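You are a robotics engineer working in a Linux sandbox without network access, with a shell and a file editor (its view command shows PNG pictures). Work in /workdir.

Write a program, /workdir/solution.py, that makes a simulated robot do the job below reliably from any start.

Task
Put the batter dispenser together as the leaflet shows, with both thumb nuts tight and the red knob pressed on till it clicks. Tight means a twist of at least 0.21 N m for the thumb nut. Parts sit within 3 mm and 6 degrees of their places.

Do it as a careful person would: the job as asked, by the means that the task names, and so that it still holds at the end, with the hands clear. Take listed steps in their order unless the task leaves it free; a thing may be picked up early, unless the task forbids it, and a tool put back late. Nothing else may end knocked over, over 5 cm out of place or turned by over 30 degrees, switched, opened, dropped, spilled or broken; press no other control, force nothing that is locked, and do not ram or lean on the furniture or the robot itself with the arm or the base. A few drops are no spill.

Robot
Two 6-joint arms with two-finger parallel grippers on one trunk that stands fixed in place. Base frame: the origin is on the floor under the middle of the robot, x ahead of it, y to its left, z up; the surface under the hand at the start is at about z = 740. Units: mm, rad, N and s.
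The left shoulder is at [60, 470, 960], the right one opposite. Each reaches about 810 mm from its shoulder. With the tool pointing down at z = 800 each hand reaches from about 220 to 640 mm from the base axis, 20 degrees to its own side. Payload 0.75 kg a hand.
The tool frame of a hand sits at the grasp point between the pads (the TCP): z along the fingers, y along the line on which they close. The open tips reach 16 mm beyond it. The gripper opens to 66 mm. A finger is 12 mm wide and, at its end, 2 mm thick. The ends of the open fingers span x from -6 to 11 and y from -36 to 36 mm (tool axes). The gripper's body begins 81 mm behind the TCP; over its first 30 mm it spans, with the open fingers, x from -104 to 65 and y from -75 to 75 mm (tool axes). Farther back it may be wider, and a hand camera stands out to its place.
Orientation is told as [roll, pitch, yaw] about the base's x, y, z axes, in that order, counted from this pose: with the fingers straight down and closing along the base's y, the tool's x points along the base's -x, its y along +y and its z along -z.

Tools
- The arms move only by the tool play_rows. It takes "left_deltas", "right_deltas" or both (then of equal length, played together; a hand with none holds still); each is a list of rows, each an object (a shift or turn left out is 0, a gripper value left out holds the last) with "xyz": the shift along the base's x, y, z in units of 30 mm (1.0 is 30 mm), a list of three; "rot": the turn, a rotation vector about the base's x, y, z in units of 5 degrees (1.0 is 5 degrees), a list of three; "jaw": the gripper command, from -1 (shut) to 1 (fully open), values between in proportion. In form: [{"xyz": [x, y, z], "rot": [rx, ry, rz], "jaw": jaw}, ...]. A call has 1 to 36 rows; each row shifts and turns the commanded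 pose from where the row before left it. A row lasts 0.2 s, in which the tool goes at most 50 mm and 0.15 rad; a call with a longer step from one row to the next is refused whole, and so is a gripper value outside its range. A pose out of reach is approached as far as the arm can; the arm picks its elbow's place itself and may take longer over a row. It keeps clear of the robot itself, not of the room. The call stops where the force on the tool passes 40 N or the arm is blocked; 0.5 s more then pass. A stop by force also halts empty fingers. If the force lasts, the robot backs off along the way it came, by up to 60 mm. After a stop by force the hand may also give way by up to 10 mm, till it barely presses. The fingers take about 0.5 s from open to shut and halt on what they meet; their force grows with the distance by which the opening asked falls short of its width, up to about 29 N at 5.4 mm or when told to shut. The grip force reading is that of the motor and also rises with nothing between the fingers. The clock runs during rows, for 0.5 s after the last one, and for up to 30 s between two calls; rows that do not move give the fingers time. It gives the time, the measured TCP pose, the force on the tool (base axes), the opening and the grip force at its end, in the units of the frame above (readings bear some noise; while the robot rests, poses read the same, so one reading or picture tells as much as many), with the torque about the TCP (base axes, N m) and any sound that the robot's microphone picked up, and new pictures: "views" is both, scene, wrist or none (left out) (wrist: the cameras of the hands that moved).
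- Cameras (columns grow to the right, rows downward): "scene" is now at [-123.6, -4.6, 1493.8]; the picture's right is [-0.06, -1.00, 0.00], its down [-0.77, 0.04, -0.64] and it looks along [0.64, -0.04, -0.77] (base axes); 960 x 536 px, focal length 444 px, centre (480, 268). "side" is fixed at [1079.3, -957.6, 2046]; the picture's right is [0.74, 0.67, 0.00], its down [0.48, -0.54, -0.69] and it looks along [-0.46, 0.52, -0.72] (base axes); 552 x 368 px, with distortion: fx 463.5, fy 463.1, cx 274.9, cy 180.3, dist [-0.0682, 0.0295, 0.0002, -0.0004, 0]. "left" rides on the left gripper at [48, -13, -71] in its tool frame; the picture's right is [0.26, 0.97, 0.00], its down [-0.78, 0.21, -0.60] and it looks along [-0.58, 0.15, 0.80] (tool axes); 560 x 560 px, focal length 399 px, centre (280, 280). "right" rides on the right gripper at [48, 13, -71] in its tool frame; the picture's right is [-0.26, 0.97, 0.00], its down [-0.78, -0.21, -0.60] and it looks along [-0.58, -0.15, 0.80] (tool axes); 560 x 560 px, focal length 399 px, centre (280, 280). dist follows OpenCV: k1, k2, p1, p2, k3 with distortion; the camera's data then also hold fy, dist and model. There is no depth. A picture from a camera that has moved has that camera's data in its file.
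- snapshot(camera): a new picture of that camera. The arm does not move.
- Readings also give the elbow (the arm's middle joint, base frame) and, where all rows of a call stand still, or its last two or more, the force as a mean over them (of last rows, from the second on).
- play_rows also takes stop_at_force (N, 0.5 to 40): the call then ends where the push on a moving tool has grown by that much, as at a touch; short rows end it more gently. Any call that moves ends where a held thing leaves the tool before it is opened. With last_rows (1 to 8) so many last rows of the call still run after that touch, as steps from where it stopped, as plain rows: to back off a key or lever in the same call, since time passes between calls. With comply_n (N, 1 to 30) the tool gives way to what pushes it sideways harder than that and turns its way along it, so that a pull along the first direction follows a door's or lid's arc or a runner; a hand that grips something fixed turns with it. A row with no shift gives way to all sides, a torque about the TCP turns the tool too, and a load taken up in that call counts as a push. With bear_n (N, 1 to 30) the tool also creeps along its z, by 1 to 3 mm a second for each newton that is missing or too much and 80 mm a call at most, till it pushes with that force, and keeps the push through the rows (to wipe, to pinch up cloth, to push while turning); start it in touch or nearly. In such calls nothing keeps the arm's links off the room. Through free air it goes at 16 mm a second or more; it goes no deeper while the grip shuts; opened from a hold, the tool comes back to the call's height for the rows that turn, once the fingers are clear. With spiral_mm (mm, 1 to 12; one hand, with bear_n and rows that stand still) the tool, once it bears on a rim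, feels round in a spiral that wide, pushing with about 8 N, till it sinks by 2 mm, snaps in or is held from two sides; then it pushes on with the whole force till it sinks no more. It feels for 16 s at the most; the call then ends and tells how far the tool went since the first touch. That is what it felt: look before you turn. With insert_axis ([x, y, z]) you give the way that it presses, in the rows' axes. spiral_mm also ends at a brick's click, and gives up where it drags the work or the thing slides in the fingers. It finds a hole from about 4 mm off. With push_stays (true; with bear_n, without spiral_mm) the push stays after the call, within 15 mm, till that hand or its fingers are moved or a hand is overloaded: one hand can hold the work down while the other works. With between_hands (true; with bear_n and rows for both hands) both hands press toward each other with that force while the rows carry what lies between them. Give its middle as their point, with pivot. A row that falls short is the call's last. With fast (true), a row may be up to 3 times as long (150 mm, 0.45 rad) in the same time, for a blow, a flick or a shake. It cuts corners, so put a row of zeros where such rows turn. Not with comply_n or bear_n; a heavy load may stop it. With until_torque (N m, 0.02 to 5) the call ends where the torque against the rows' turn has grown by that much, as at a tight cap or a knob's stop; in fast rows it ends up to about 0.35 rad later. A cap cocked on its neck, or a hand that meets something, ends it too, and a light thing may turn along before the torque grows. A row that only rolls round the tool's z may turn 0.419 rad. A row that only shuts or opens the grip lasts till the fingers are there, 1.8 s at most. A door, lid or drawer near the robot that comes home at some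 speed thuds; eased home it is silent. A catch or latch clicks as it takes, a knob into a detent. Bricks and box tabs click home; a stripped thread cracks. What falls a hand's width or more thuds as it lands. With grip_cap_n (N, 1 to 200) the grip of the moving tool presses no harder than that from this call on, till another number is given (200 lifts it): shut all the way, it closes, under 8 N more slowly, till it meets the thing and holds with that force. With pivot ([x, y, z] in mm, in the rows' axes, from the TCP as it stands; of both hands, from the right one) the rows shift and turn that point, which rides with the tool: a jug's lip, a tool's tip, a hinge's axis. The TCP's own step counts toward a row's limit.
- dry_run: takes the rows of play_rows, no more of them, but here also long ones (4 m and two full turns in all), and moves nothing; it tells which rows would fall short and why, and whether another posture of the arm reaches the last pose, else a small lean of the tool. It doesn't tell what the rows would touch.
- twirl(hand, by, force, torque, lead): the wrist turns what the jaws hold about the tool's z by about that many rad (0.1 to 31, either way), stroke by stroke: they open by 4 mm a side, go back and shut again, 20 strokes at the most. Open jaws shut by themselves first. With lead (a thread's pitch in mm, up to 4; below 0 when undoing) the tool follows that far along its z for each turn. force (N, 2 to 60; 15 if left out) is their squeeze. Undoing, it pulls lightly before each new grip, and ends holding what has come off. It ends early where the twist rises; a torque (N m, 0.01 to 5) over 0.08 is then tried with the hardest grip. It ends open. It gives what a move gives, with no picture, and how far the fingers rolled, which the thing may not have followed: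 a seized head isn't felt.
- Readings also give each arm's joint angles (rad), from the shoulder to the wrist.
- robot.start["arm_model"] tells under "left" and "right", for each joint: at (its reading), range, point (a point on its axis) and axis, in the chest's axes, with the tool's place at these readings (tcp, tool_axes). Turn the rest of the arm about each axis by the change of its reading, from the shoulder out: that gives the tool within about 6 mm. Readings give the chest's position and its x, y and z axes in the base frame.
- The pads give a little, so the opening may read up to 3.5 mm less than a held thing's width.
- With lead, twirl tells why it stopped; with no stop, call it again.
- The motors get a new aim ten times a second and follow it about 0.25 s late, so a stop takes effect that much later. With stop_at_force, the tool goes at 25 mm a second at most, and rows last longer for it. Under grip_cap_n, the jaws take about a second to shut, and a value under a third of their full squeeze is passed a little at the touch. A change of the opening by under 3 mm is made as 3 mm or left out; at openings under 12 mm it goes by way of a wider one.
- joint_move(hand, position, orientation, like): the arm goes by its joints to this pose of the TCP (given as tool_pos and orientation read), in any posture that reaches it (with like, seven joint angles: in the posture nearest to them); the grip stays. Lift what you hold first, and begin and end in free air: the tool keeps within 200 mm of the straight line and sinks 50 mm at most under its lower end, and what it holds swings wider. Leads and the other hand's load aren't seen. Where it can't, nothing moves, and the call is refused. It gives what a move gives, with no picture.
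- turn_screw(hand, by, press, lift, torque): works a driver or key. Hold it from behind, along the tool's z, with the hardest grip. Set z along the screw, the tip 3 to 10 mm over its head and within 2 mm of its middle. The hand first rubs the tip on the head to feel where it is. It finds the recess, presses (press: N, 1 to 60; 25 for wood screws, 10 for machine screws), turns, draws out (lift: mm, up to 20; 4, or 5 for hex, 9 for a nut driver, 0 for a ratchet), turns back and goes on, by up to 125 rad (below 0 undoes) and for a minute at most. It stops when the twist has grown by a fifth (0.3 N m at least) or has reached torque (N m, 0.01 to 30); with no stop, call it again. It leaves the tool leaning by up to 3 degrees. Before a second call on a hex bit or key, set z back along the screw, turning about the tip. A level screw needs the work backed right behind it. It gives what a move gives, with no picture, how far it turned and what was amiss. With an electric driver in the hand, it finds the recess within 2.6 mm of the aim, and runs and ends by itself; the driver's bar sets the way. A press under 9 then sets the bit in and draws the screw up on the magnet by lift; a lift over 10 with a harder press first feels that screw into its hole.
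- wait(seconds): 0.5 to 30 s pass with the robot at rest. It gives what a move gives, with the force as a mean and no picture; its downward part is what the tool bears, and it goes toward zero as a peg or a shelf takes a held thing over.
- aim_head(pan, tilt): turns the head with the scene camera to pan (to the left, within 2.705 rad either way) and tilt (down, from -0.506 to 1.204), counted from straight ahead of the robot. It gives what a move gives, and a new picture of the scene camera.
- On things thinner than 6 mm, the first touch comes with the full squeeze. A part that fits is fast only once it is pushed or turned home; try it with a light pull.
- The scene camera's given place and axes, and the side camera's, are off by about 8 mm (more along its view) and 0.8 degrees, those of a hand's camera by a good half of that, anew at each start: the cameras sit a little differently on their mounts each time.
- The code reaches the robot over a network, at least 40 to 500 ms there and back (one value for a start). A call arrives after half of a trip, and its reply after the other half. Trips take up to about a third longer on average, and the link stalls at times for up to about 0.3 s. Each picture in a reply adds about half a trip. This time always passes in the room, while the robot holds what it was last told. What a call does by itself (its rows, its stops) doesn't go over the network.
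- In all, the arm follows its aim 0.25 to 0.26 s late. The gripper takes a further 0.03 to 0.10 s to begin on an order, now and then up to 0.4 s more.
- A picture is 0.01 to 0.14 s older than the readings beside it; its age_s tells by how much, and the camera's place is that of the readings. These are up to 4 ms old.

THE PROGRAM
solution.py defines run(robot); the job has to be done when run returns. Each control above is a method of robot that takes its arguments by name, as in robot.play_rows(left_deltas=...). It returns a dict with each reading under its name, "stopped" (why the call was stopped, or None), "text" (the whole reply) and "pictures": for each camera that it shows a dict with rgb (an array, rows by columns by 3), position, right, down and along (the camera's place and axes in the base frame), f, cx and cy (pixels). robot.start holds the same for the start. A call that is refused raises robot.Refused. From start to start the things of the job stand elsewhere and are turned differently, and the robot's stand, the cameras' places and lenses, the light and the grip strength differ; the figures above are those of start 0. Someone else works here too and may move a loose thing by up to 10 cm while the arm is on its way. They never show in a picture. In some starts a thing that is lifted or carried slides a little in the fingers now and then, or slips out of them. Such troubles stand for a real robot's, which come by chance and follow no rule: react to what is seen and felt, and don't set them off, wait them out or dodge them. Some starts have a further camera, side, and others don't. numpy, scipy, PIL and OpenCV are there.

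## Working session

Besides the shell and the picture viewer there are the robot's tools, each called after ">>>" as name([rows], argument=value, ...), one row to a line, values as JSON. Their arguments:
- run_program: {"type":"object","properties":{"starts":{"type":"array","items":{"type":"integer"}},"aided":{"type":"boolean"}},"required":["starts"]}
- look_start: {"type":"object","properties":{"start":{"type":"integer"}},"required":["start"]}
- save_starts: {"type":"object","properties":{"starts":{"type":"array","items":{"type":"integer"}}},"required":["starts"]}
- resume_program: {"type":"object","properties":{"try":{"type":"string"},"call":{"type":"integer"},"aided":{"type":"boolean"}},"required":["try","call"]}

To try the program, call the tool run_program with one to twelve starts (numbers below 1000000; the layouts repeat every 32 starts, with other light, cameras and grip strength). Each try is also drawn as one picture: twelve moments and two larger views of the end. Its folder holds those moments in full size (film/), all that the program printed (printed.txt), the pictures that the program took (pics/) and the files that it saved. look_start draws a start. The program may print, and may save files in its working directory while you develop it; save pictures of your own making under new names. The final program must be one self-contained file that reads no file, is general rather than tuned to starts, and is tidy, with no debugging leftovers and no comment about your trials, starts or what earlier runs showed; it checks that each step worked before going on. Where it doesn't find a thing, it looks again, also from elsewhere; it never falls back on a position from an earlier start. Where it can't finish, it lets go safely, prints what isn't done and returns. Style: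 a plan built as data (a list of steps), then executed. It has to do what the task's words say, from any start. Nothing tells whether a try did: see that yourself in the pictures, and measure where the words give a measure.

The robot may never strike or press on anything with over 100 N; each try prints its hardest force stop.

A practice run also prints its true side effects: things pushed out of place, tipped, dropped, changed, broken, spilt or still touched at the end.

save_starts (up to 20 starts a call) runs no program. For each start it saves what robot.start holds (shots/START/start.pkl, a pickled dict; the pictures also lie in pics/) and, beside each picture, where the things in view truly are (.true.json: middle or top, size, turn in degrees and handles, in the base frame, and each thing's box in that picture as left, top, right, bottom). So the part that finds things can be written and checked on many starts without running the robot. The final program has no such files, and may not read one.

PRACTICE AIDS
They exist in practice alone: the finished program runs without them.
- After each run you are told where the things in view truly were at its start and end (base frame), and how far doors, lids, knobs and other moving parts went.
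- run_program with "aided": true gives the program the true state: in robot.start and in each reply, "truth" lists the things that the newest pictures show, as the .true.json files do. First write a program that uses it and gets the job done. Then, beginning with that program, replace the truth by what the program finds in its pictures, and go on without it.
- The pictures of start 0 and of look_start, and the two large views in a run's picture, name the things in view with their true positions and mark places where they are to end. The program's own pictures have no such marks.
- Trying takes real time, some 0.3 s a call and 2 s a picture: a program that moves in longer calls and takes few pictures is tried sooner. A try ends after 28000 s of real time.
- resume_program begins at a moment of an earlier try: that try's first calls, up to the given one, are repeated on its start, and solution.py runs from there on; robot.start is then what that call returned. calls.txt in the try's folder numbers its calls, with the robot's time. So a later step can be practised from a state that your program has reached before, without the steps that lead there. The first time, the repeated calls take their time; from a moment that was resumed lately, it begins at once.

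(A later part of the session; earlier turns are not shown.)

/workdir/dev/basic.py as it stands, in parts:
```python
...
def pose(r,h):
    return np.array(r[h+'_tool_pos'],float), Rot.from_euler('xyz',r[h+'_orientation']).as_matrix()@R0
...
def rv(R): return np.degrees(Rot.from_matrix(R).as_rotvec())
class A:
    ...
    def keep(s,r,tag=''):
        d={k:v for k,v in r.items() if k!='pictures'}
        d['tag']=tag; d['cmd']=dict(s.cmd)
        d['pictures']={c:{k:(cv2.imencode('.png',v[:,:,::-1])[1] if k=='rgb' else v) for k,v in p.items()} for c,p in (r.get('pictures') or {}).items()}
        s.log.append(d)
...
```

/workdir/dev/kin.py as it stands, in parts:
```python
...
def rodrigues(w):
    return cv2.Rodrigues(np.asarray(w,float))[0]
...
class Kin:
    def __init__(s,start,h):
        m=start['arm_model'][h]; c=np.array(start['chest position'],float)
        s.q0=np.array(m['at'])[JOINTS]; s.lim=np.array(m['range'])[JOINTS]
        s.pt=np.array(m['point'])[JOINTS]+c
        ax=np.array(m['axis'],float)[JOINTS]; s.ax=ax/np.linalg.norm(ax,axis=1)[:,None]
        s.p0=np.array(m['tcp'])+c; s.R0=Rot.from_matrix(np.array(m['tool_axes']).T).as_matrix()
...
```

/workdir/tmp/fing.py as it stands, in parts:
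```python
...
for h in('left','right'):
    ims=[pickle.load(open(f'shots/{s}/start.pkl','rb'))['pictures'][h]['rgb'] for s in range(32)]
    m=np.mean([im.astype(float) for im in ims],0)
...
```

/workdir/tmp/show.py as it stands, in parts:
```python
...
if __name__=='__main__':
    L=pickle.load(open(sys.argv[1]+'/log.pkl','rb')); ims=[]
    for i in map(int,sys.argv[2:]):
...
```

```bash
cd /workdir; cat > dev/vis.py <<'E'
def frame(p=(0,0,0),R=None):
    T=np.eye(4); T[:3,3]=p
    if R is not None: T[:3,:3]=R
    return T
def inverse(T):
    return frame(-T[:3,:3].T@T[:3,3],T[:3,:3].T)
def carry(T,P):
    return np.asarray(P,float)@T[:3,:3].T+T[:3,3]
def spin(deg):
    return rodrigues([0,0,np.radians(deg)])
def nudge(T,x):
    """shift (mm) and turn (degrees) in the parent's axes about T's origin"""
    return frame(T[:3,3]+x[:3],rodrigues(np.radians(x[3:6]))@T[:3,:3])
class Shape:
    def __init__(s):
        s.lines=[]; s.circles=[]; s.cones=[]; s.boxes=[]
    def loop(s,x,y,z,hx,hy):
        c=[(x-hx,y-hy,z),(x+hx,y-hy,z),(x+hx,y+hy,z),(x-hx,y+hy,z)]
        s.lines+=[(c[i],c[(i+1)%4]) for i in range(4)]
        return s
    def box(s,x,y,z0,z1,hx,hy,foot=True):
        s.loop(x,y,z1,hx,hy)
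        if foot: s.loop(x,y,z0,hx,hy)
        s.lines+=[((x+a*hx,y+b*hy,z0),(x+a*hx,y+b*hy,z1)) for a in(-1,1) for b in(-1,1)]
        s.boxes.append(((x-hx,y-hy,z0),(x+hx,y+hy,z1)))
        return s
    def circle(s,x,y,z,r):
        s.circles.append((x,y,z,r)); return s
    def lathe(s,prof,x=0,y=0,smooth=()):
        for i,(r,z) in enumerate(prof):
            if r>0 and i not in smooth: s.circle(x,y,z,r)
        s.cones+=[(x,y,a[1],a[0],b[1],b[0]) for a,b in zip(prof,prof[1:])]
        return s
    def outline(s,eye,step,counts=None):
        P=[];T=[];ns=[]
        def count(length):
            ns.append(max(1,int(round(length/step))) if counts is None else counts[len(ns)])
            return (np.arange(ns[-1])[:,None]+.5)/ns[-1]
        segs=[np.array(l,float) for l in s.lines]
        for x,y,z0,r0,z1,r1 in s.cones:
            if abs(z1-z0)<1e-6: continue
            k=(r1-r0)/(z1-z0); d=np.hypot(eye[0]-x,eye[1]-y)
            c=(r0+k*(eye[2]-z0))/max(d,1e-6)
            for sg in(-1,1):
                a=np.arctan2(eye[1]-y,eye[0]-x)+sg*np.arccos(np.clip(c,-1,1))
                u,v=np.cos(a),np.sin(a)
                segs.append(np.array([(x+r0*u,y+r0*v,z0),(x+r1*u,y+r1*v,z1)])*(1 if abs(c)<1 else np.nan))
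        for a,b in segs:
            L=np.linalg.norm(b-a); t=count(L if L==L else 0)
            P.append(a+t*(b-a)); T.append(np.tile((b-a)/L,(len(t),1)))
        for x,y,z,r in s.circles:
            a=2*np.pi*count(max(2*np.pi*r,12*step))[:,0]
            P.append(np.c_[x+r*np.cos(a),y+r*np.sin(a),z+0*a]); T.append(np.c_[-np.sin(a),np.cos(a),0*a])
        return np.vstack(P),np.vstack(T),ns
    def hides(s,P,eye,gap=0.4):
        D=eye-P; L=np.linalg.norm(D,axis=1); D=D/L[:,None]
        hit=np.zeros(len(P),bool)
        with np.errstate(all='ignore'):
            for lo,hi in s.boxes:
                a=(np.array(lo)+.1-P)/D; b=(np.array(hi)-.1-P)/D
                t0=np.minimum(a,b).max(1); t1=np.maximum(a,b).min(1)
                hit|=(t1>t0)&(t1>0)&(t0<L)
            for x,y,z0,r0,z1,r1 in s.cones:
                X=P[:,0]-x; Y=P[:,1]-y
                if abs(z1-z0)<1e-6:
                    t=(z0-P[:,2])/D[:,2]; r=np.hypot(X+t*D[:,0],Y+t*D[:,1])
                    hit|=(t>gap)&(t<L)&(r>min(r0,r1))&(r<max(r0,r1))
                    continue
                k=(r1-r0)/(z1-z0); r=r0+k*(P[:,2]-z0)
                A=D[:,0]**2+D[:,1]**2-(k*D[:,2])**2; B=X*D[:,0]+Y*D[:,1]-r*k*D[:,2]; C=X*X+Y*Y-r*r
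                w=np.sqrt(B*B-A*C)
                for t in((-B+w)/A,(-B-w)/A):
                    z=P[:,2]+t*D[:,2]
                    hit|=(t>gap)&(t<L)&((z-z0)*(z-z1)<0)
        return hit
class View:
    def __init__(s,pic):
        s.rgb=pic['rgb']; s.f=pic['f']; s.c=np.array([pic['cx'],pic['cy']])-.5
        s.told=frame(pic['position'],Rot.from_matrix(np.c_[pic['right'],pic['down'],pic['along']]).as_matrix())
        s.cam=s.told.copy()
        s.tone=cv2.GaussianBlur(np.log(s.rgb.astype(np.float32)+25),(0,0),0.7)
        s.free=np.ones(s.rgb.shape[:2],np.uint8)
    def pixel(s,Q):
        return s.f*Q[...,:2]/np.maximum(Q[...,2:],1e-3)+s.c
    def project(s,P):
        return s.pixel(carry(inverse(s.cam),P))
    def shows(s,uv,m=3):
        h,w=s.free.shape
        ok=(uv[:,0]>m)&(uv[:,0]<w-1-m)&(uv[:,1]>m)&(uv[:,1]<h-1-m)
        ok[ok]=s.free[uv[ok,1].astype(int),uv[ok,0].astype(int)]>0
        return ok
    def edges(s,uv,n,reach):
        """signed offsets and strengths of the edges along each normal"""
        d=np.arange(-reach-1.5,reach+1.51,.5); t=np.c_[-n[:,1],n[:,0]]
        prof=0
        for a in(-1.5,0,1.5):
            X=(uv+a*t)[:,None]+d[None,:,None]*n[:,None]
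            prof=prof+cv2.remap(s.tone,X.astype(np.float32),None,cv2.INTER_CUBIC,borderMode=cv2.BORDER_REPLICATE)/3
        g=np.sqrt(((prof[:,2:]-prof[:,:-2])**2).mean(2)); d=d[1:-1]
        l,m,r=g[:,:-2],g[:,1:-1],g[:,2:]
        peak=(m>l)&(m>=r)
        off=d[1:-1]+.25*(l-r)/np.minimum(l-2*m+r,-1e-9)
        return np.where(peak,off,0),np.where(peak,m,0)
def samples(view,shape,M,step,hiders=()):
    """M: shape -> camera"""
    eye=inverse(M)[:3,3]
    P,T,ns=shape.outline(eye,step)
    ok=np.isfinite(P).all(1); P=np.nan_to_num(P); T=np.nan_to_num(T)
    Q=carry(M,P); uv=view.pixel(Q); t=view.pixel(carry(M,P+.1*T))-uv
    tl=np.linalg.norm(t,axis=1)+1e-12; t/=tl[:,None]
    ok&=(Q[:,2]>15)&view.shows(uv)&~shape.hides(P,eye)&(tl*Q[:,2]/view.f>.015)
    for other,Mo in hiders:
        Mi=inverse(Mo); ok&=~other.hides(carry(Mi,Q),Mi[:3,3])
    return P,uv,np.c_[-t[:,1],t[:,0]],ok,ns
E
cat > dev/off.py <<'E'
# offline helpers
exec(open('/workdir/dev/basic.py').read()); exec(open('/workdir/dev/kin.py').read()); exec(open('/workdir/dev/vis.py').read())
def load(run): return pickle.load(open(run+'/log.pkl','rb'))
def view_of(r,c=None):
    ps=r['pictures']; c=c or [k for k in ps if k in('left','right')][0]
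    p=dict(ps[c]); 
    if p['rgb'].ndim<3: p['rgb']=cv2.imdecode(p['rgb'],1)[:,:,::-1].copy()
    v=View(p); v.hand=c; v.r=r; v.tool=frame(*pose(r,c))
    dark=(cv2.GaussianBlur(v.rgb.max(2),(0,0),2)<85).astype(np.uint8)
    n,lab=cv2.connectedComponents(cv2.morphologyEx(dark,cv2.MORPH_OPEN,np.ones((9,9),np.uint8)))
    m=np.isin(lab,[l for l in (lab[330,5],lab[330,554],lab[260,5],lab[260,554],lab[500,5],lab[500,554],lab[400,5],lab[400,554]) if l])
    v.free=1-cv2.dilate(m.astype(np.uint8),np.ones((11,11),np.uint8))
    return v
def draw(v,items,sc=1,crop=None,step=2,flip=True):
    im=v.rgb[:,:,::-1].copy(); im=(255*(im/255.)**.75).astype(np.uint8)
    x0,y0,x1,y1=crop or (0,0,im.shape[1],im.shape[0])
    im=cv2.resize(im[y0:y1,x0:x1],None,fx=sc,fy=sc,interpolation=cv2.INTER_CUBIC)
    for sh,M in items:
        P,uv,n,ok,_=samples(v,sh,M,step)
        for u in uv[ok]:
            q=((u+.5-[x0,y0])*sc-.5)
            cv2.circle(im,tuple(np.round(q*16).astype(int)),10,(255,0,255),-1,cv2.LINE_AA,4)
    return cv2.rotate(im,cv2.ROTATE_180) if flip else im
def sheet(ims,out='/workdir/tmp/m.png',cols=3):
    ims=list(ims); H=max(i.shape[0] for i in ims); W=max(i.shape[1] for i in ims)
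    ims=[cv2.copyMakeBorder(i,0,H-i.shape[0],0,W-i.shape[1],0) for i in ims]
    while len(ims)%cols: ims.append(np.zeros_like(ims[0]))
    cv2.imwrite(out,np.vstack([np.hstack(ims[i:i+cols]) for i in range(0,len(ims),cols)]))
def fit(x,sig,build,reaches=(10,6,4,3,2,2),step=3,verbose=False):
    """build(x) -> list of (view, shape, M). Prior: x0 +- sig"""
    x0=np.array(x,float); x=x0.copy(); sig=np.array(sig,float)
    for reach in reaches:
        items=build(x); data=[]
        for k,(v,sh,M) in enumerate(items):
            P,uv,n,ok,ns=samples(v,sh,M,step,[(s2,M2) for j,(v2,s2,M2) in enumerate(items) if v2 is v and j!=k])
            if ok.sum()==0: data.append(None); continue
            off,g=v.edges(uv[ok],n[ok],reach)
            data.append((ok,ns,uv[ok],n[ok],off,g/(g+.05)*(g>.012)))
        def resid(x):
            out=[]
            for (v,sh,M),d in zip(build(x),data):
                if d is None: continue
                P=sh.outline(inverse(M)[:3,3],step,d[1])[0][d[0]]
                out.append(np.nan_to_num(((v.pixel(carry(M,P))-d[2])*d[3]).sum(1)))
            return np.concatenate(out)
        J=np.array([(resid(x+.01*min(1,s)*e))/(.01*min(1,s)) for e,s in zip(np.eye(len(x)),sig)]).T
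        off=np.vstack([d[4] for d in data if d is not None]); g=np.vstack([d[5] for d in data if d is not None])
        dx=np.zeros(len(x))
        for sc in np.geomspace(reach*.5,max(reach*.2,.6),6):
            e=off-(J@dx)[:,None]; w=g*np.exp(-.5*(e/sc)**2)
            tot=w.sum(1); tgt=(w*off).sum(1)/(tot+1e-9); W=tot/(tot+.25)*np.minimum(1,w.max(1)*1.5)/max(sc,1)**2*.3
            H=J.T@(W[:,None]*J)+np.diag(1/sig**2)
            dx=np.linalg.solve(H,J.T@(W*tgt)-(x-x0)/sig**2)
        x=x+dx
    e=off-(J@dx)[:,None]; w=(g*np.exp(-.5*(e/.8)**2)).max(1)
    return x,np.sqrt(np.diag(np.linalg.inv(H))),w.mean()
def gradmaps(v,blur=1.5):
    gx=cv2.Sobel(v.tone,cv2.CV_32F,1,0)/8; gy=cv2.Sobel(v.tone,cv2.CV_32F,0,1)/8
    out=[]
    for k in range(8):
        a=k*np.pi/8
        g=np.sqrt(((gx*np.cos(a)+gy*np.sin(a))**2).mean(2)); t=np.sqrt(((gy*np.cos(a)-gx*np.sin(a))**2).mean(2))
        g=np.maximum(g-1.5*t,0); g=g/(g+.03)*v.free
        out.append(cv2.GaussianBlur(g,(0,0),blur))
    return np.array(out)
def coarse(v,items,span=44,rolls=(-4,-2,0,2,4),scales=(.94,1,1.06)):
    G=gradmaps(v); U=[];N=[]
    for sh,M in items:
        P,uv,n,ok,_=samples(v,sh,M,5); U.append(uv[ok]); N.append(n[ok])
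    U=np.vstack(U); N=np.vstack(N); k=np.round(np.arctan2(N[:,1],N[:,0])/(np.pi/8)).astype(int)%8
    s=np.arange(-span,span+1,2); S=np.stack(np.meshgrid(s,s),-1).reshape(-1,2); best=(-1,)
    c=U.mean(0)
    for r in rolls:
      for sc in scales:
        Ur=sc*(U-c)@spin(r)[:2,:2].T+c
        X=np.clip(np.round(Ur[None]+S[:,None]).astype(int),0,559)
        score=G[k[None],X[...,1],X[...,0]].mean(1); i=score.argmax()
        if score[i]>best[0]: best=(score[i],Ur+S[i])
    return U,best[1],best[0]
E
cat > tmp/g1.py <<'E'
exec(open('dev/off.py').read())
L=load('runs/005_start1')
def base(d):
    t,sx,so,si,ro,ri,rh=d
    s=Shape().box(0,0,0,t,95,55)
    for x in(-sx,sx): s.box(x,0,t,38,so,so).loop(x,0,38,si,si)
    return s.lathe([(ro,t),(ro,t+rh),(ri,t+rh),(ri,t)])
d0=[14,75,11,6.5,30,27,3]
TB=frame([423,-20,740],spin(-88))
ims=[];vs=[]
for i in [12,14,16,17,22,23,24,25,26,27,28,29,42,43,44]:
    v=view_of(L[i]); sh=base(d0); M=inverse(v.cam)@TB
    U,U2,sc=coarse(v,[(sh,M)])
    P,uv,n,ok,_=samples(v,sh,M,5)
    from scipy.optimize import least_squares
    cam0=v.cam
    x=least_squares(lambda x:np.r_[(v.pixel(carry(inverse(nudge(cam0,x))@TB,P[ok]))-U2).ravel()*.1,x/[8,8,8,3,3,3]],np.zeros(6)).x
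    x,sd,q=fit(x,[10,10,10,4,4,4],lambda x:[(v,sh,inverse(nudge(cam0,x))@TB)])
    v.cam=nudge(cam0,x); vs.append(v)
    print(i,v.hand,round(sc,2),x,sd,round(q,2))
def build(x):
    sh=base(x[:7])
    return [(v,sh,inverse(nudge(v.cam,x[7+6*k:13+6*k]))@TB) for k,v in enumerate(vs)]
x,sd,q=fit(np.r_[d0,np.zeros(6*len(vs))],[2]*7+[5,5,5,2,2,2]*len(vs),build,reaches=(5,4,3,2,2,2))
print(x[:7],sd[:7],q)
for k,(v,sh,M) in enumerate(build(x)):
    v.cam=TB@inverse(M); ims.append(draw(v,[(sh,M)]))
    E=v.cam@inverse(v.told)@v.tool
    print(v.hand,E[:3,3]-v.tool[:3,3],rv(E[:3,:3]@v.tool[:3,:3].T),rv(v.tool[:3,:3].T@E[:3,:3]),v.r[v.hand+'_joint angles'])
sheet([ims[i] for i in(0,3,4,9,11,12)])
E
time python3 tmp/g1.py
```

```text
12 right 0.41 [-2.98 12.67 -4.46 -0.93 -1.91 -2.13] [1.65 1.88 1.4  0.24 0.23 0.42] 0.41
14 right 0.42 [-3.03  6.46  0.1  -0.61 -1.4  -1.23] [1.16 2.96 1.53 0.41 0.23 0.63] 0.41
16 right 0.53 [-3.93 11.14  1.21 -1.34 -1.78 -1.93] [1.04 2.65 1.52 0.45 0.29 0.29] 0.49
17 right 0.46 [ 0.15  4.88 -0.66 -0.56 -1.21 -1.64] [0.75 1.82 1.08 0.29 0.24 0.24] 0.45
22 right 0.47 [-1.28  9.    0.47 -1.1  -1.6  -2.09] [1.62 1.84 0.73 0.36 0.36 0.13] 0.43
23 right 0.47 [-1.07  8.6   0.26 -1.03 -1.54 -2.14] [1.62 1.9  0.75 0.38 0.36 0.14] 0.43
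24 right 0.46 [-5.07  6.61  3.32 -0.65 -1.89 -1.57] [1.76 1.32 0.83 0.3  0.39 0.1 ] 0.5
25 right 0.46 [-4.98  8.13  2.32 -0.96 -2.05 -1.6 ] [1.06 0.86 0.54 0.23 0.29 0.08] 0.51
26 right 0.45 [-8.66  6.24  3.52 -0.24 -1.81 -1.49] [0.82 0.76 1.17 0.22 0.26 0.13] 0.46
27 right 0.46 [-4.65  5.94  2.1  -0.7  -1.98 -1.31] [0.87 0.49 0.67 0.19 0.26 0.1 ] 0.52
28 right 0.37 [-4.21  5.76  2.31 -1.18 -2.22 -1.61] [1.36 0.69 0.59 0.22 0.41 0.11] 0.48
29 right 0.34 [-4.63  8.34  3.28 -0.88 -1.6  -1.65] [0.71 0.4  0.65 0.16 0.26 0.12] 0.42
42 left 0.41 [-1.93  0.38 -0.95 -5.17 -2.3  -4.71] [1.11 1.86 1.41 0.45 0.37 0.44] 0.73
43 left 0.4 [-10.55  -0.03   2.08  -1.78   1.09  -4.91] [0.63 1.42 0.7  0.3  0.22 0.45] 0.49
44 left 0.37 [ 4.47  4.75 -3.74 -5.37 -3.09 -0.85] [1.45 1.39 1.41 0.49 0.32 0.37] 0.61
[14.77 74.61 10.83  6.34 29.71 29.69 -0.08] [0.14 0.12 0.06 0.1  0.05 0.05 0.09] 0.5329241081576336
right [ 0.98  8.23 -1.96] [-0.56 -1.63 -1.63] [ 1.32 -1.14  1.61] [0.998, 0.267, 0.0, 2.112, -0.003, 0.749, 0.476]
right [0.08 5.7  1.05] [-0.69 -1.42 -1.26] [ 1.3  -0.38  1.5 ] [1.105, 0.649, 0.0, 1.456, 0.04, 1.203, 0.213]
right [-1.02  9.05  1.97] [-1.53 -1.93 -2.  ] [ 1.99 -0.05  2.47] [1.059, 0.623, 0.0, 1.162, 0.038, 1.566, 0.18]
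right [1.61 2.95 0.09] [-0.56 -1.35 -1.61] [ 0.23 -1.32  1.71] [1.049, 0.691, 0.0, 1.101, 0.168, 1.463, 1.014]
right [0.85 6.52 2.01] [-1.17 -1.72 -2.07] [ 1.56 -0.4   2.46] [0.908, 1.018, 0.0, 0.351, 0.03, 1.986, 0.134]
right [1.   6.66 1.87] [-1.23 -1.62 -2.18] [ 1.48 -0.49  2.54] [0.908, 1.066, 0.0, 0.257, 0.047, 2.025, 0.248]
right [-1.94  4.14  2.36] [-0.19 -2.04 -1.55] [1.34 1.08 1.9 ] [0.869, 0.681, 0.0, 1.016, -0.176, 1.559, -1.196]
right [-1.37  7.51  3.43] [-1.28 -2.11 -1.64] [1.51 1.55 2.02] [0.881, 0.831, 0.0, 0.892, -0.14, 1.571, -0.833]
right [-5.37  6.52  6.33] [-0.69 -1.59 -1.71] [1.81 0.98 1.29] [0.902, 0.333, 0.0, 1.787, -0.18, 0.785, -0.511]
right [-1.45  5.13  3.47] [-0.92 -1.99 -1.43] [1.5  1.18 1.8 ] [0.791, 0.747, 0.0, 1.171, -0.154, 1.367, -0.888]
right [-0.58  3.18  3.32] [-1.13 -2.28 -1.64] [2.12 0.21 2.14] [0.745, 0.911, 0.0, 0.833, -0.082, 1.599, -0.454]
right [-1.75  5.95  4.91] [-0.82 -1.51 -1.67] [1.78 0.49 1.52] [0.81, 0.555, 0.0, 1.58, -0.211, 0.902, -0.246]
left [-5.   -9.26  4.53] [-5.13 -3.26 -4.84] [ 4.27 -5.82  2.88] [0.974, 0.723, 0.0, 1.325, -0.319, 0.489, 0.489]
left [-10.7   -9.68  -1.09] [-1.45  0.24 -4.43] [ 4.24 -0.16  1.95] [1.168, 0.794, 0.0, 1.325, -1.03, 0.709, 1.587]
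left [4.7  1.08 6.19] [-5.13 -3.06 -0.82] [-0.84 -5.68  1.84] [0.771, 0.761, 0.0, 1.257, 0.588, 0.653, -0.944]
real	0m13.971s
user	0m14.397s
sys	0m0.374s
```

View /workdir/tmp/m.png

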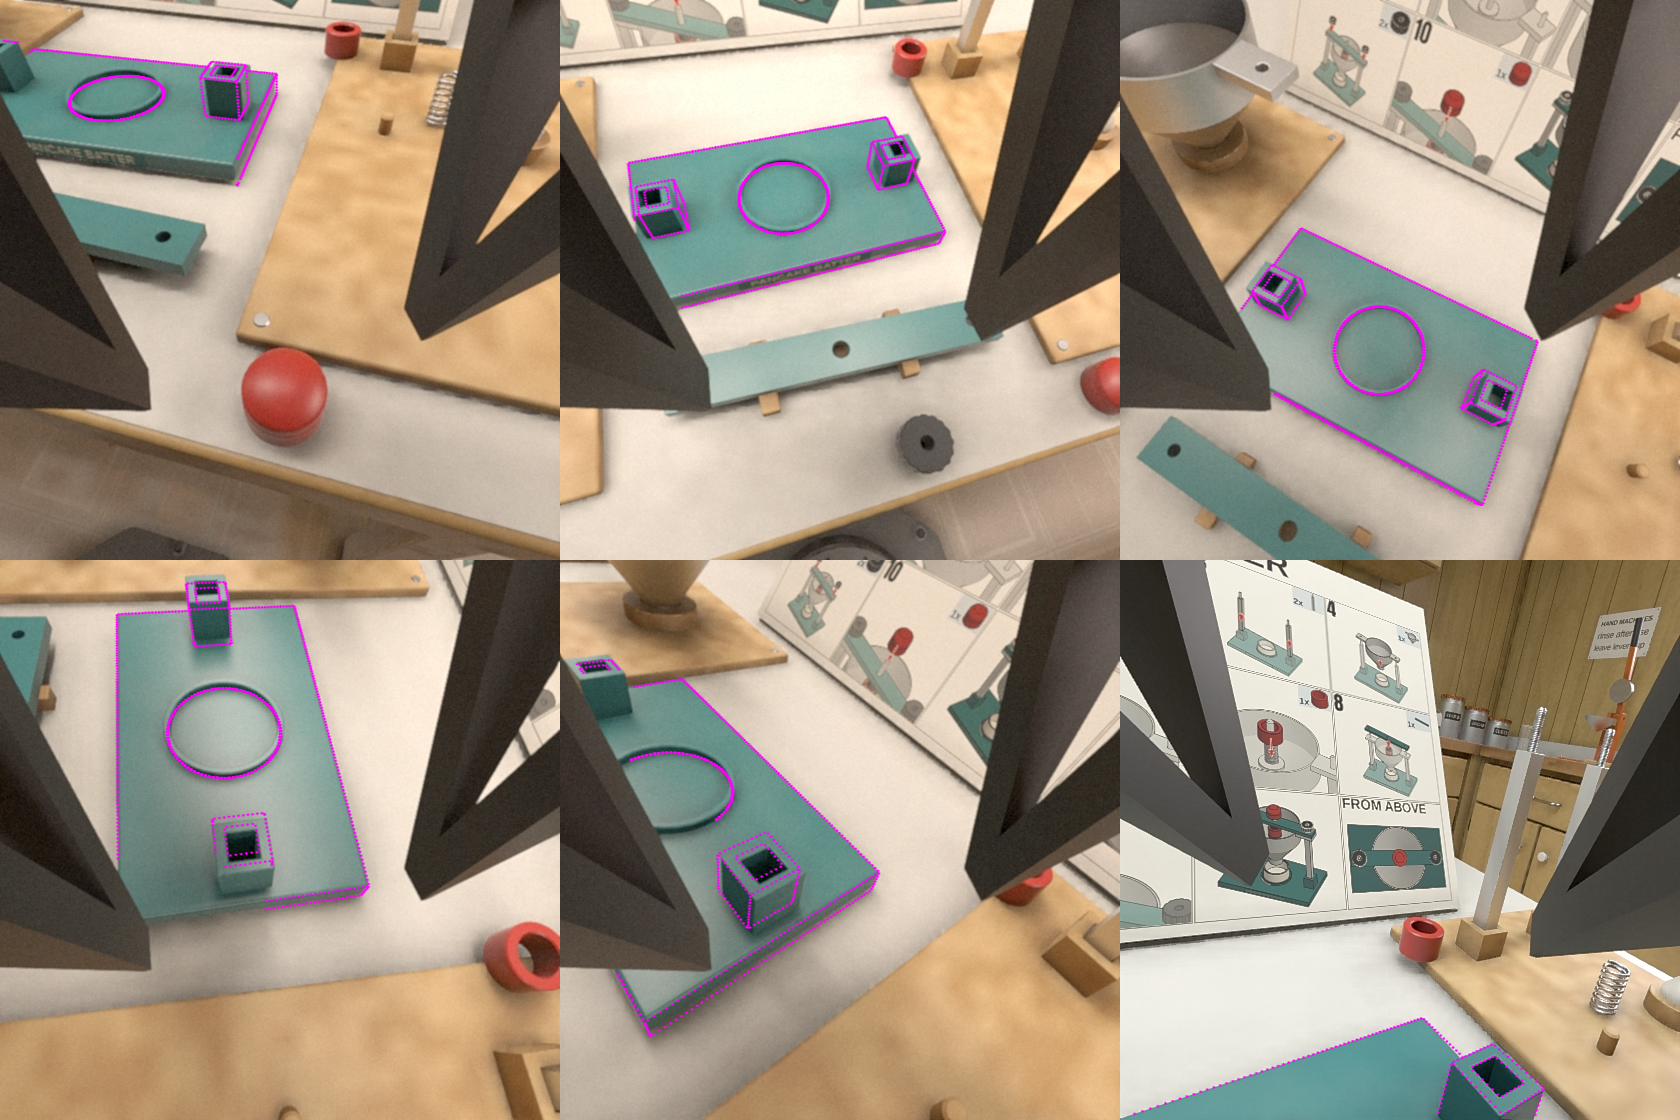

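```bash
cd /workdir; sed -i 's/d0=\[14,75,11,6.5,30,27,3\]/d0=[12,78,11,6.5,30,27,3]/; s/,42,43,44\]:/]:/; s/sheet(\[ims\[i\] for i in(0,3,4,9,11,12)\])/sheet([draw(vs[i],[(sh,inverse(vs[i].cam)@TB)],2,c) for i,c in ((0,(240,320,560,560)),(3,(150,240,550,480)),(9,(180,170,460,550)),(11,(220,70,560,400)))],cols=2)/; s/^    print(v.hand,E.*$//' tmp/g1.py; python3 tmp/g1.py | grep -v '^$'
```

```text
12 right 0.49 [-3.3   9.29 -4.97 -0.73 -1.67 -1.75] [1.42 1.53 1.25 0.21 0.23 0.34] 0.44
14 right 0.48 [-3.91  7.24 -1.45 -0.59 -1.34 -1.66] [1.15 2.69 1.44 0.39 0.22 0.55] 0.42
16 right 0.56 [-3.63  9.49 -1.05 -1.1  -1.76 -1.81] [1.05 2.61 1.52 0.45 0.3  0.28] 0.52
17 right 0.5 [-0.05  4.97 -2.89 -0.6  -1.27 -1.62] [0.75 1.78 0.99 0.29 0.23 0.24] 0.5
22 right 0.51 [ 0.98  9.72 -0.6  -1.22 -1.11 -2.19] [1.5  1.65 0.65 0.33 0.33 0.12] 0.52
23 right 0.5 [ 1.65  9.29 -0.69 -1.14 -0.96 -2.26] [1.5  1.71 0.65 0.35 0.34 0.13] 0.51
24 right 0.48 [-5.24  7.81  1.57 -0.85 -1.92 -1.57] [1.63 1.1  0.78 0.26 0.36 0.1 ] 0.55
25 right 0.45 [-4.6   8.53  0.55 -1.06 -1.96 -1.6 ] [0.98 0.74 0.51 0.2  0.27 0.08] 0.55
26 right 0.48 [-8.9   7.87  2.15 -0.51 -1.75 -1.7 ] [0.79 0.65 1.13 0.21 0.26 0.11] 0.47
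27 right 0.47 [-4.66  6.22  0.34 -0.79 -1.95 -1.35] [0.77 0.49 0.65 0.18 0.23 0.09] 0.54
28 right 0.36 [-3.77  7.8   0.46 -1.46 -2.06 -1.67] [1.06 0.63 0.55 0.2  0.33 0.1 ] 0.53
29 right 0.37 [-3.6   8.04  3.05 -0.95 -0.96 -1.76] [0.67 0.38 0.76 0.16 0.26 0.11] 0.45
[13.26 78.44 10.92  5.85 29.74 29.73 -0.09] [0.13 0.09 0.05 0.09 0.05 0.05 0.1 ] 0.5788935347661583
```

View /workdir/tmp/m.png

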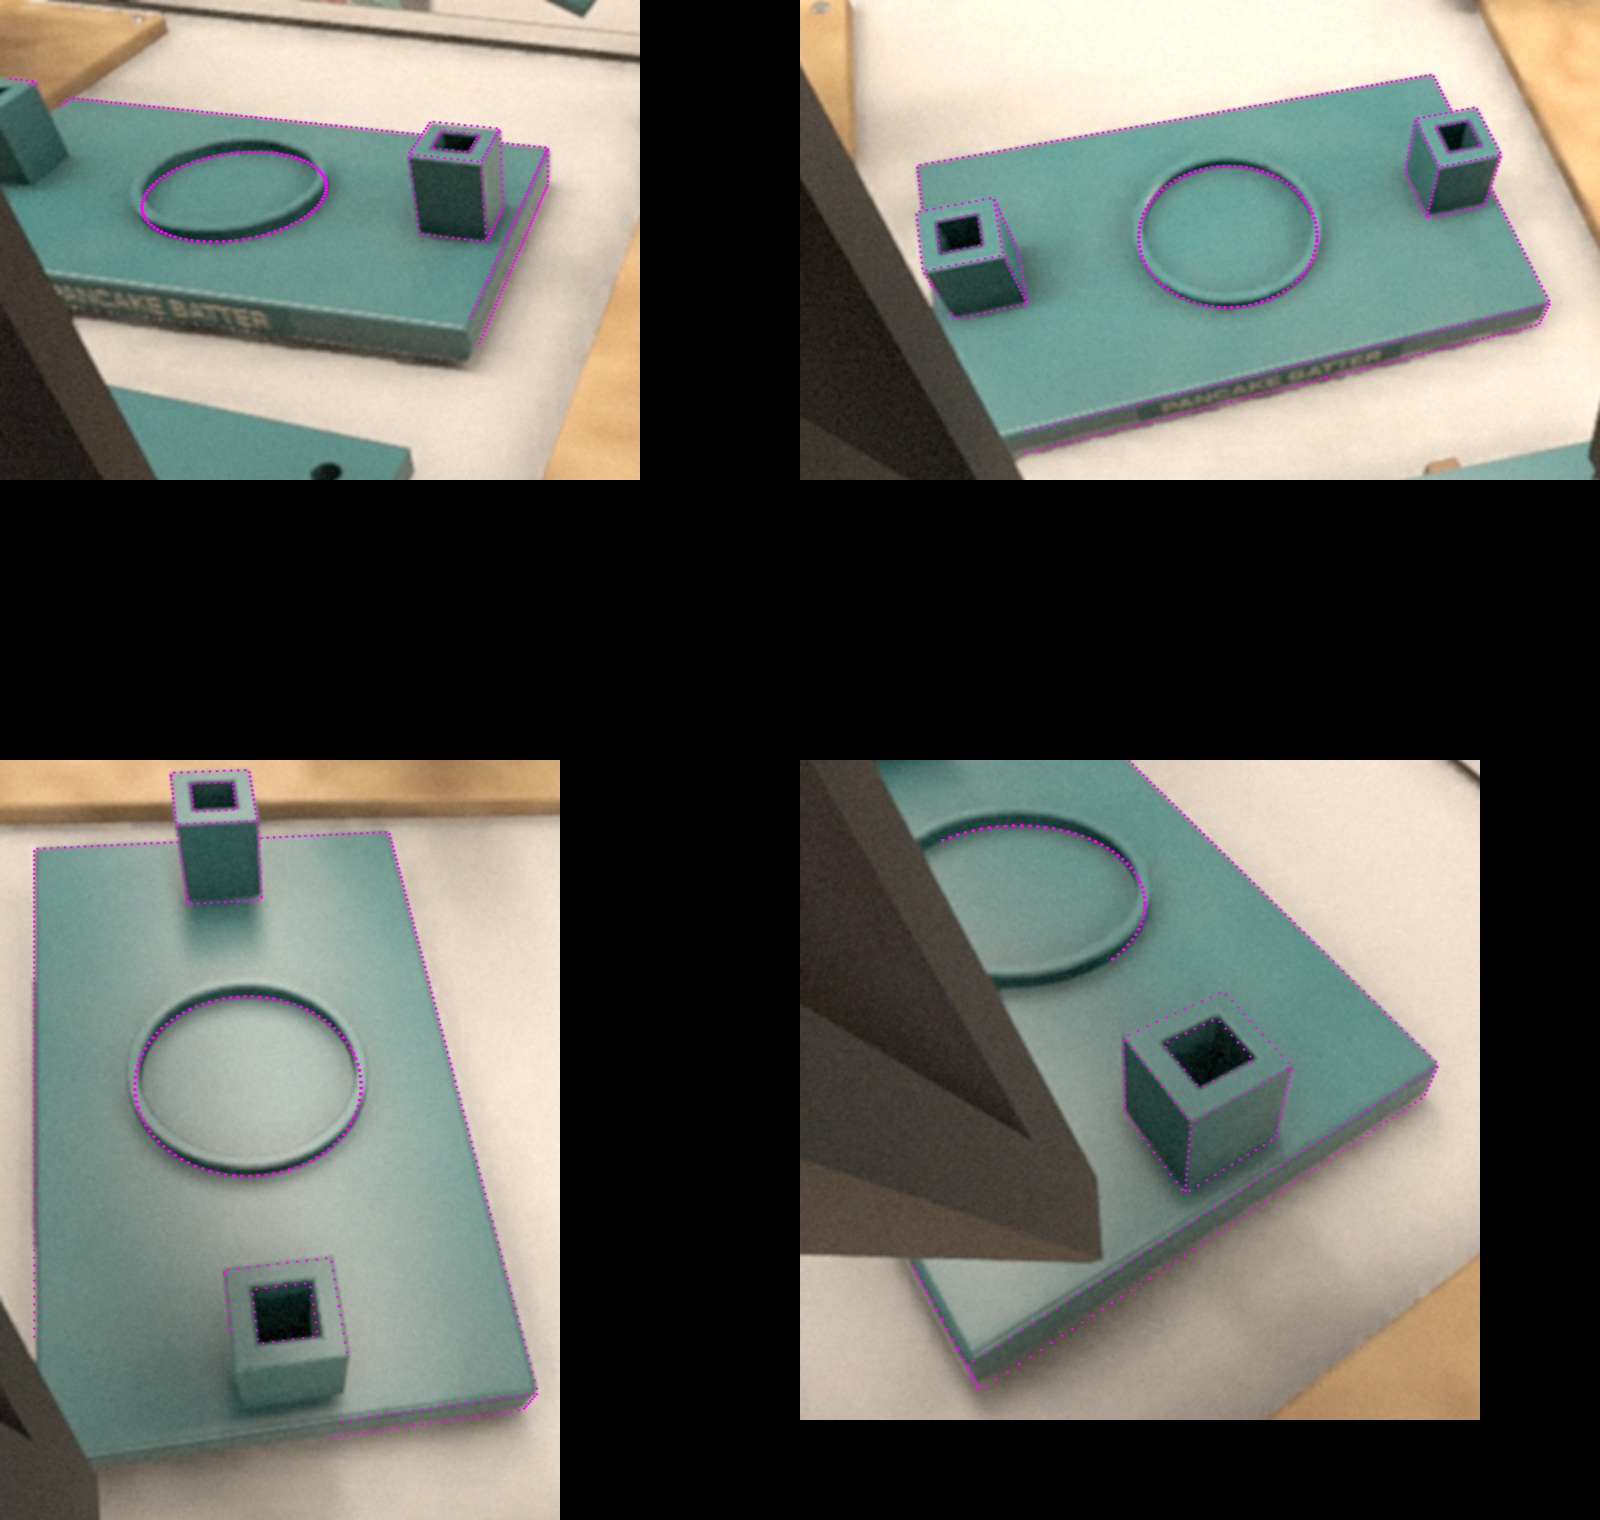

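```bash
cd /workdir; python3 - <<'E'
import re
s=open('dev/vis.py').read()
s=s.replace("""        g=np.sqrt(((prof[:,2:]-prof[:,:-2])**2).mean(2)); d=d[1:-1]
""","""        g=np.sqrt(((prof[:,2:]-prof[:,:-2])**2).mean(2)); d=d[1:-1]
        level=prof[:,2:-2].mean(2)+25
""").replace("np.where(peak,m,0)","np.where(peak,m/level,0)")
s=s.replace("cv2.remap(s.tone,","cv2.remap(s.soft,")
s=s.replace("        s.tone=cv2.GaussianBlur(np.log(s.rgb.astype(np.float32)+25),(0,0),0.7)\n","        s.soft=cv2.GaussianBlur(s.rgb.astype(np.float32),(0,0),0.7); s.tone=np.log(s.soft+25)\n")
open('dev/vis.py','w').write(s)
E
cat > tmp/g2.py <<'E'
exec(open('dev/off.py').read())
# top-down mosaics from the scene camera of start 1 and 22
ims=[]
for s,(dx,dy) in((22,(0,50)),(1,(0,0))):
    d=pickle.load(open(f'shots/{s}/start.pkl','rb')); v=View(d['pictures']['scene'])
    X,Y=np.meshgrid(np.arange(700,200,-.7),np.arange(550,-450,-.7),indexing='ij')
    uv=v.project(np.stack([X+dx,Y+dy,748+0*X],-1)).astype(np.float32)
    im=cv2.remap(v.rgb[:,:,::-1],uv,None,cv2.INTER_CUBIC).copy()
    for x in range(250,700,50): cv2.line(im,(0,int((700-x)/.7)),(2000,int((700-x)/.7)),(255,0,0),1); cv2.putText(im,str(x),(0,int((700-x)/.7)),0,.5,(255,0,0))
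    for y in range(-400,550,50): cv2.line(im,(int((550-y)/.7),0),(int((550-y)/.7),2000),(255,0,0),1); cv2.putText(im,str(y),(int((550-y)/.7),12),0,.5,(255,0,0))
    ims.append(im)
sheet(ims[1:],cols=1)
E
python3 tmp/g2.py
```

```text
(no output)
```

View /workdir/tmp/m.png

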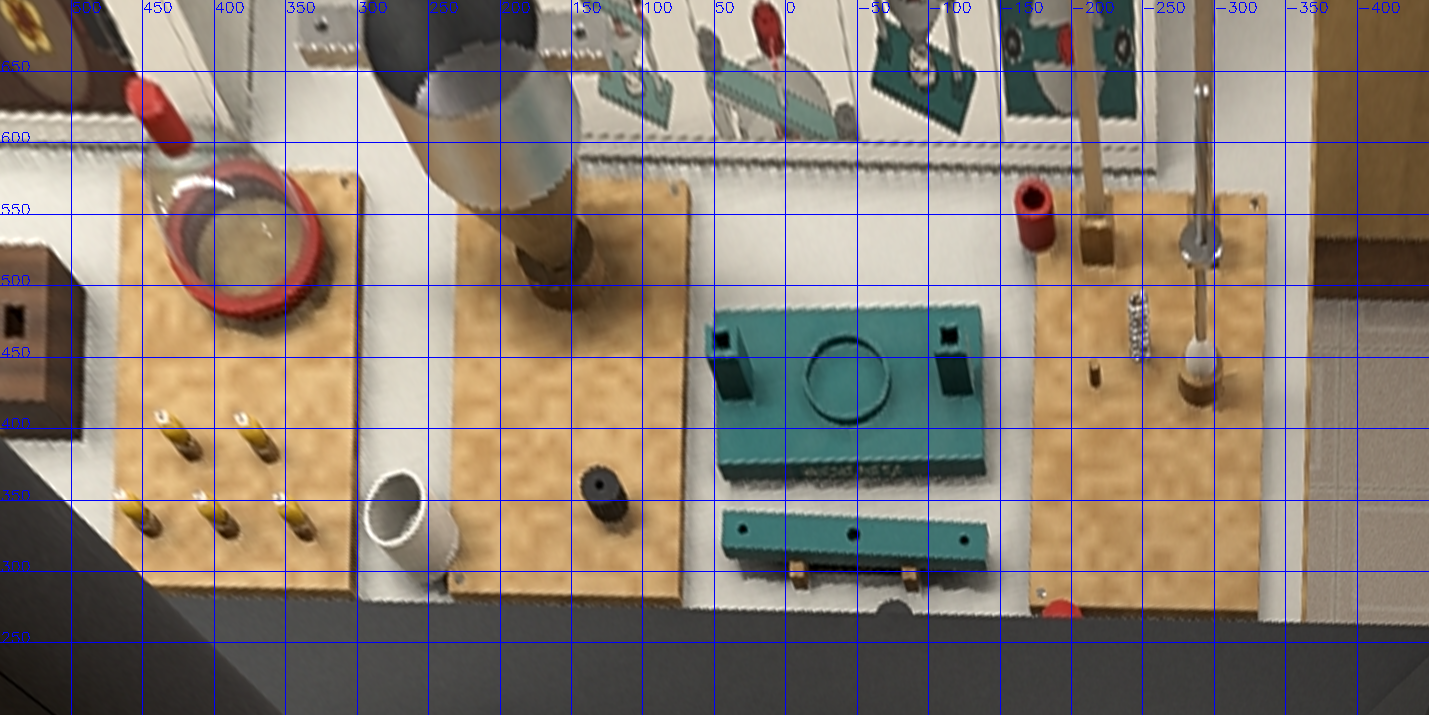

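```bash
cd /workdir; cat > dev/geo.py <<'E'
from scipy.optimize import least_squares
D=dict(bt=12,bx=94.6,by=54.6,sx=78,so=11,si=6.3,ro=31,ri=28,rh=4,
 rx0=270,rx1=560,ry0=-315,ry1=-150,lx0=270,lx1=560,ly0=95,ly1=260,ho=11,hh=18,cr=17,ch=12,pegx=435,pegy=-195,
 pb=137,pr=3,rr=4,dz=70,dt=3,dr=14,ballr=11,ballz=20,
 fr=53.5,fi=51.5,fz=65,fs=10,fsz=12,ew=13,et=6,eh=4,fho=22,fhh=14,fin=6,
 barh=3.7,barc=5,barx=311,bary=-28,bara=-92,basex=423,basey=-20,basea=-88)
def shapes(d):
    class o: pass
    o.__dict__
    for k,v in d.items(): setattr(o,k,v)
    S={}
    s=Shape().box(0,0,0,o.bt,o.bx,o.by,foot=False)
    for x in(-o.sx,o.sx): s.box(x,0,o.bt,38,o.so,o.so).loop(x,0,38,o.si,o.si)
    S['base']=(s,frame([o.basex,o.basey,740],spin(o.basea)))
    s=Shape().box((o.rx0+o.rx1)/2,(o.ry0+o.ry1)/2,-8,0,(o.rx1-o.rx0)/2,(o.ry1-o.ry0)/2,foot=False)
    for y in(-195,-270): s.box(530,y,0,o.hh,o.ho,o.ho)
    s.lathe([(o.cr,0),(o.cr,o.ch)],435,-270)
    s.box((o.lx0+o.lx1)/2,(o.ly0+o.ly1)/2,-8,0,(o.lx1-o.lx0)/2,(o.ly1-o.ly0)/2,foot=False)
    s.lathe([(o.fho,0),(o.fho,o.fhh)],505,185)
    S['boards']=(s,frame([0,0,748]))
    s=Shape().box(0,0,0,o.pb,6,6).lathe([(o.pr,o.pb),(o.pr,162)],smooth=[0,1])
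    S['p1']=(s,frame([530,-195,748])); S['p2']=(s,frame([530,-270,748]))
    s=Shape().lathe([(o.rr,o.ballz+o.ballr),(o.rr,o.dz),(o.dr,o.dz),(o.dr,o.dz+o.dt),(o.rr,o.dz+o.dt),(o.rr,133)],smooth=[0,1])
    S['rod']=(s,frame([435,-270,748]))
    s=Shape().lathe([(o.fs,0),(o.fs,o.fsz),(o.fr,o.fz),(o.fr,105),(o.fi,105),(o.fi,o.fz+1),(o.fs-1,o.fsz+1)],smooth=[6])
    for k in(-1,1): s.box(k*73,0,105-o.et,105,20,o.ew).circle(k*o.sx,0,105,o.eh)
    S['funnel']=(s,frame([505,185,748],spin(-90)))
    s=Shape().box(0,0,0,8,93,13).circle(0,0,8,o.barc)
    for k in(-1,1): s.circle(k*o.sx,0,8,o.barh)
    S['bar']=(s,frame([o.barx,o.bary,750],spin(o.bara)))
    return S
def localise(v,S,x0=None,span=44):
    cam0=v.told; x0=np.zeros(6) if x0 is None else x0
    items=lambda x:[(v,sh,inverse(nudge(cam0,x))@T) for sh,T in S.values()]
    it=[(sh,M) for _,sh,M in items(x0)]
    U,U2,sc=coarse(v,it,span=span,scales=(.97,1,1.03))
    W=np.vstack([carry(T,P[ok]) for (sh,T),(_,M) in zip(S.values(),it) for P,uv,n,ok,_ in [samples(v,sh,M,5)]])
    x=least_squares(lambda x:np.r_[(v.pixel(carry(inverse(nudge(cam0,x)),W))-U2).ravel()*.1,(x-x0)/[6,6,6,3,3,3]],x0).x
    x,sd,q=fit(x,[10,10,10,4,4,4],items,reaches=(14,10,6,4,3,2))
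    v.cam=nudge(cam0,x)
    return x,sd,q,sc
E
cat > tmp/g3.py <<'E'
exec(open('dev/off.py').read()); exec(open('dev/geo.py').read())
L=load('runs/005_start1')
S=shapes(D); vs={}
for i in [2,3,4,7,8,10,12,13,14,16,17,19,20,22,24,25,26,27,28,29,32,33,34,35,37,38]:
    v=view_of(L[i])
    x,sd,q,sc=localise(v,S,np.array([-3,7,0,-1,-1.7,-1.7]) if v.hand=='right' else None)
    print(i,v.hand,round(sc,2),x,sd,round(q,2)); vs[i]=v
pickle.dump({i:v.cam for i,v in vs.items()},open('tmp/cams5.pkl','wb'))
sheet([draw(vs[i],[(sh,inverse(vs[i].cam)@T) for sh,T in S.values()]) for i in(3,8,10,32,37,38)])
E
time python3 tmp/g3.py
```

```text
2 right 0.36 [ 4.03  4.6   1.81 -0.88 -0.42 -1.3 ] [0.94 0.73 0.56 0.11 0.18 0.09] 0.47
3 right 0.35 [ 2.38  5.86  1.91 -1.13 -0.69 -1.33] [1.   0.59 0.54 0.1  0.17 0.08] 0.46
4 right 0.33 [ 0.13  6.99  3.27 -1.48 -0.92 -1.36] [0.6  0.32 0.51 0.07 0.1  0.04] 0.43
7 right 0.32 [ 2.42  5.15  2.77 -0.56 -0.36 -0.91] [0.48 0.32 0.55 0.08 0.14 0.09] 0.45
8 right 0.33 [ 2.59  4.65  2.03 -0.64 -0.4  -1.  ] [0.63 0.43 0.54 0.09 0.15 0.08] 0.44
10 right 0.3 [ 0.56  5.81  8.65  0.36  1.08 -0.53] [0.51 0.44 0.65 0.08 0.17 0.1 ] 0.41
12 right 0.41 [ 1.51  6.48  2.35 -0.9  -0.37 -0.78] [0.27 0.47 0.93 0.09 0.17 0.08] 0.44
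13 right 0.38 [-0.7   5.38  5.78 -0.21  0.56 -0.37] [0.37 0.41 0.64 0.06 0.12 0.07] 0.45
14 right 0.5 [ 1.27  3.25 -0.99  0.33 -0.67 -0.78] [0.3  0.83 0.56 0.19 0.12 0.12] 0.54
16 right 0.43 [-0.22  9.6  -1.72 -1.39 -1.41 -1.32] [0.52 0.48 0.42 0.08 0.13 0.06] 0.47
17 right 0.45 [ 4.8   6.36 -0.45 -0.99 -0.24 -1.61] [0.49 0.69 0.59 0.13 0.14 0.08] 0.45
19 right 0.4 [ 4.38  6.42 -0.06 -1.04 -0.01 -1.59] [0.29 0.52 0.38 0.13 0.12 0.08] 0.52
20 right 0.42 [-0.16  5.74  2.01 -0.04 -0.25 -1.05] [0.28 0.35 0.43 0.08 0.1  0.06] 0.44
22 right 0.37 [ 1.38  9.2  -1.19 -1.25 -1.05 -1.87] [0.6  0.63 0.3  0.11 0.13 0.06] 0.41
24 right 0.46 [-2.24  9.43  1.63 -1.08 -1.47 -1.13] [0.85 0.47 0.45 0.1  0.17 0.07] 0.47
25 right 0.42 [-5.85  5.39 -1.58 -0.09 -2.3  -1.52] [0.48 0.5  0.41 0.13 0.12 0.06] 0.41
26 right 0.4 [-6.92  7.9  -0.59 -0.23 -1.71 -1.45] [0.4  0.22 0.41 0.06 0.1  0.05] 0.4
27 right 0.45 [-2.35  8.    1.04 -1.2  -1.42 -1.1 ] [0.45 0.3  0.37 0.1  0.11 0.06] 0.43
28 right 0.34 [-1.82  6.39  0.18 -0.7  -1.8  -1.02] [0.74 0.36 0.36 0.1  0.22 0.06] 0.4
29 right 0.34 [-1.13  8.46  1.28 -0.5  -0.55 -1.39] [0.42 0.22 0.41 0.07 0.17 0.06] 0.37
32 left 0.33 [ 3.22  3.16 -8.65 -5.3  -1.35 -2.78] [0.8  0.81 0.57 0.14 0.2  0.13] 0.44
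33 left 0.34 [ 1.12  4.69 -8.27 -4.92 -1.55 -2.74] [1.11 1.17 0.56 0.23 0.24 0.17] 0.46
34 left 0.26 [ -5.44   6.36 -10.51  -6.08  -2.44  -2.67] [0.58 0.65 0.3  0.17 0.18 0.1 ] 0.43
35 left 0.21 [ 1.74  1.96 -3.58 -5.64 -0.95 -1.61] [1.47 0.62 0.78 0.19 0.58 0.23] 0.38
37 left 0.31 [-5.38 -3.84  1.64 -2.7   1.37 -4.21] [0.38 0.94 0.44 0.12 0.12 0.2 ] 0.38
38 left 0.31 [-11.7   -1.09 -11.39  -1.4    2.21  -1.79] [0.5  0.45 0.51 0.07 0.13 0.13] 0.43
real	0m18.534s
user	0m18.023s
sys	0m0.675s
```

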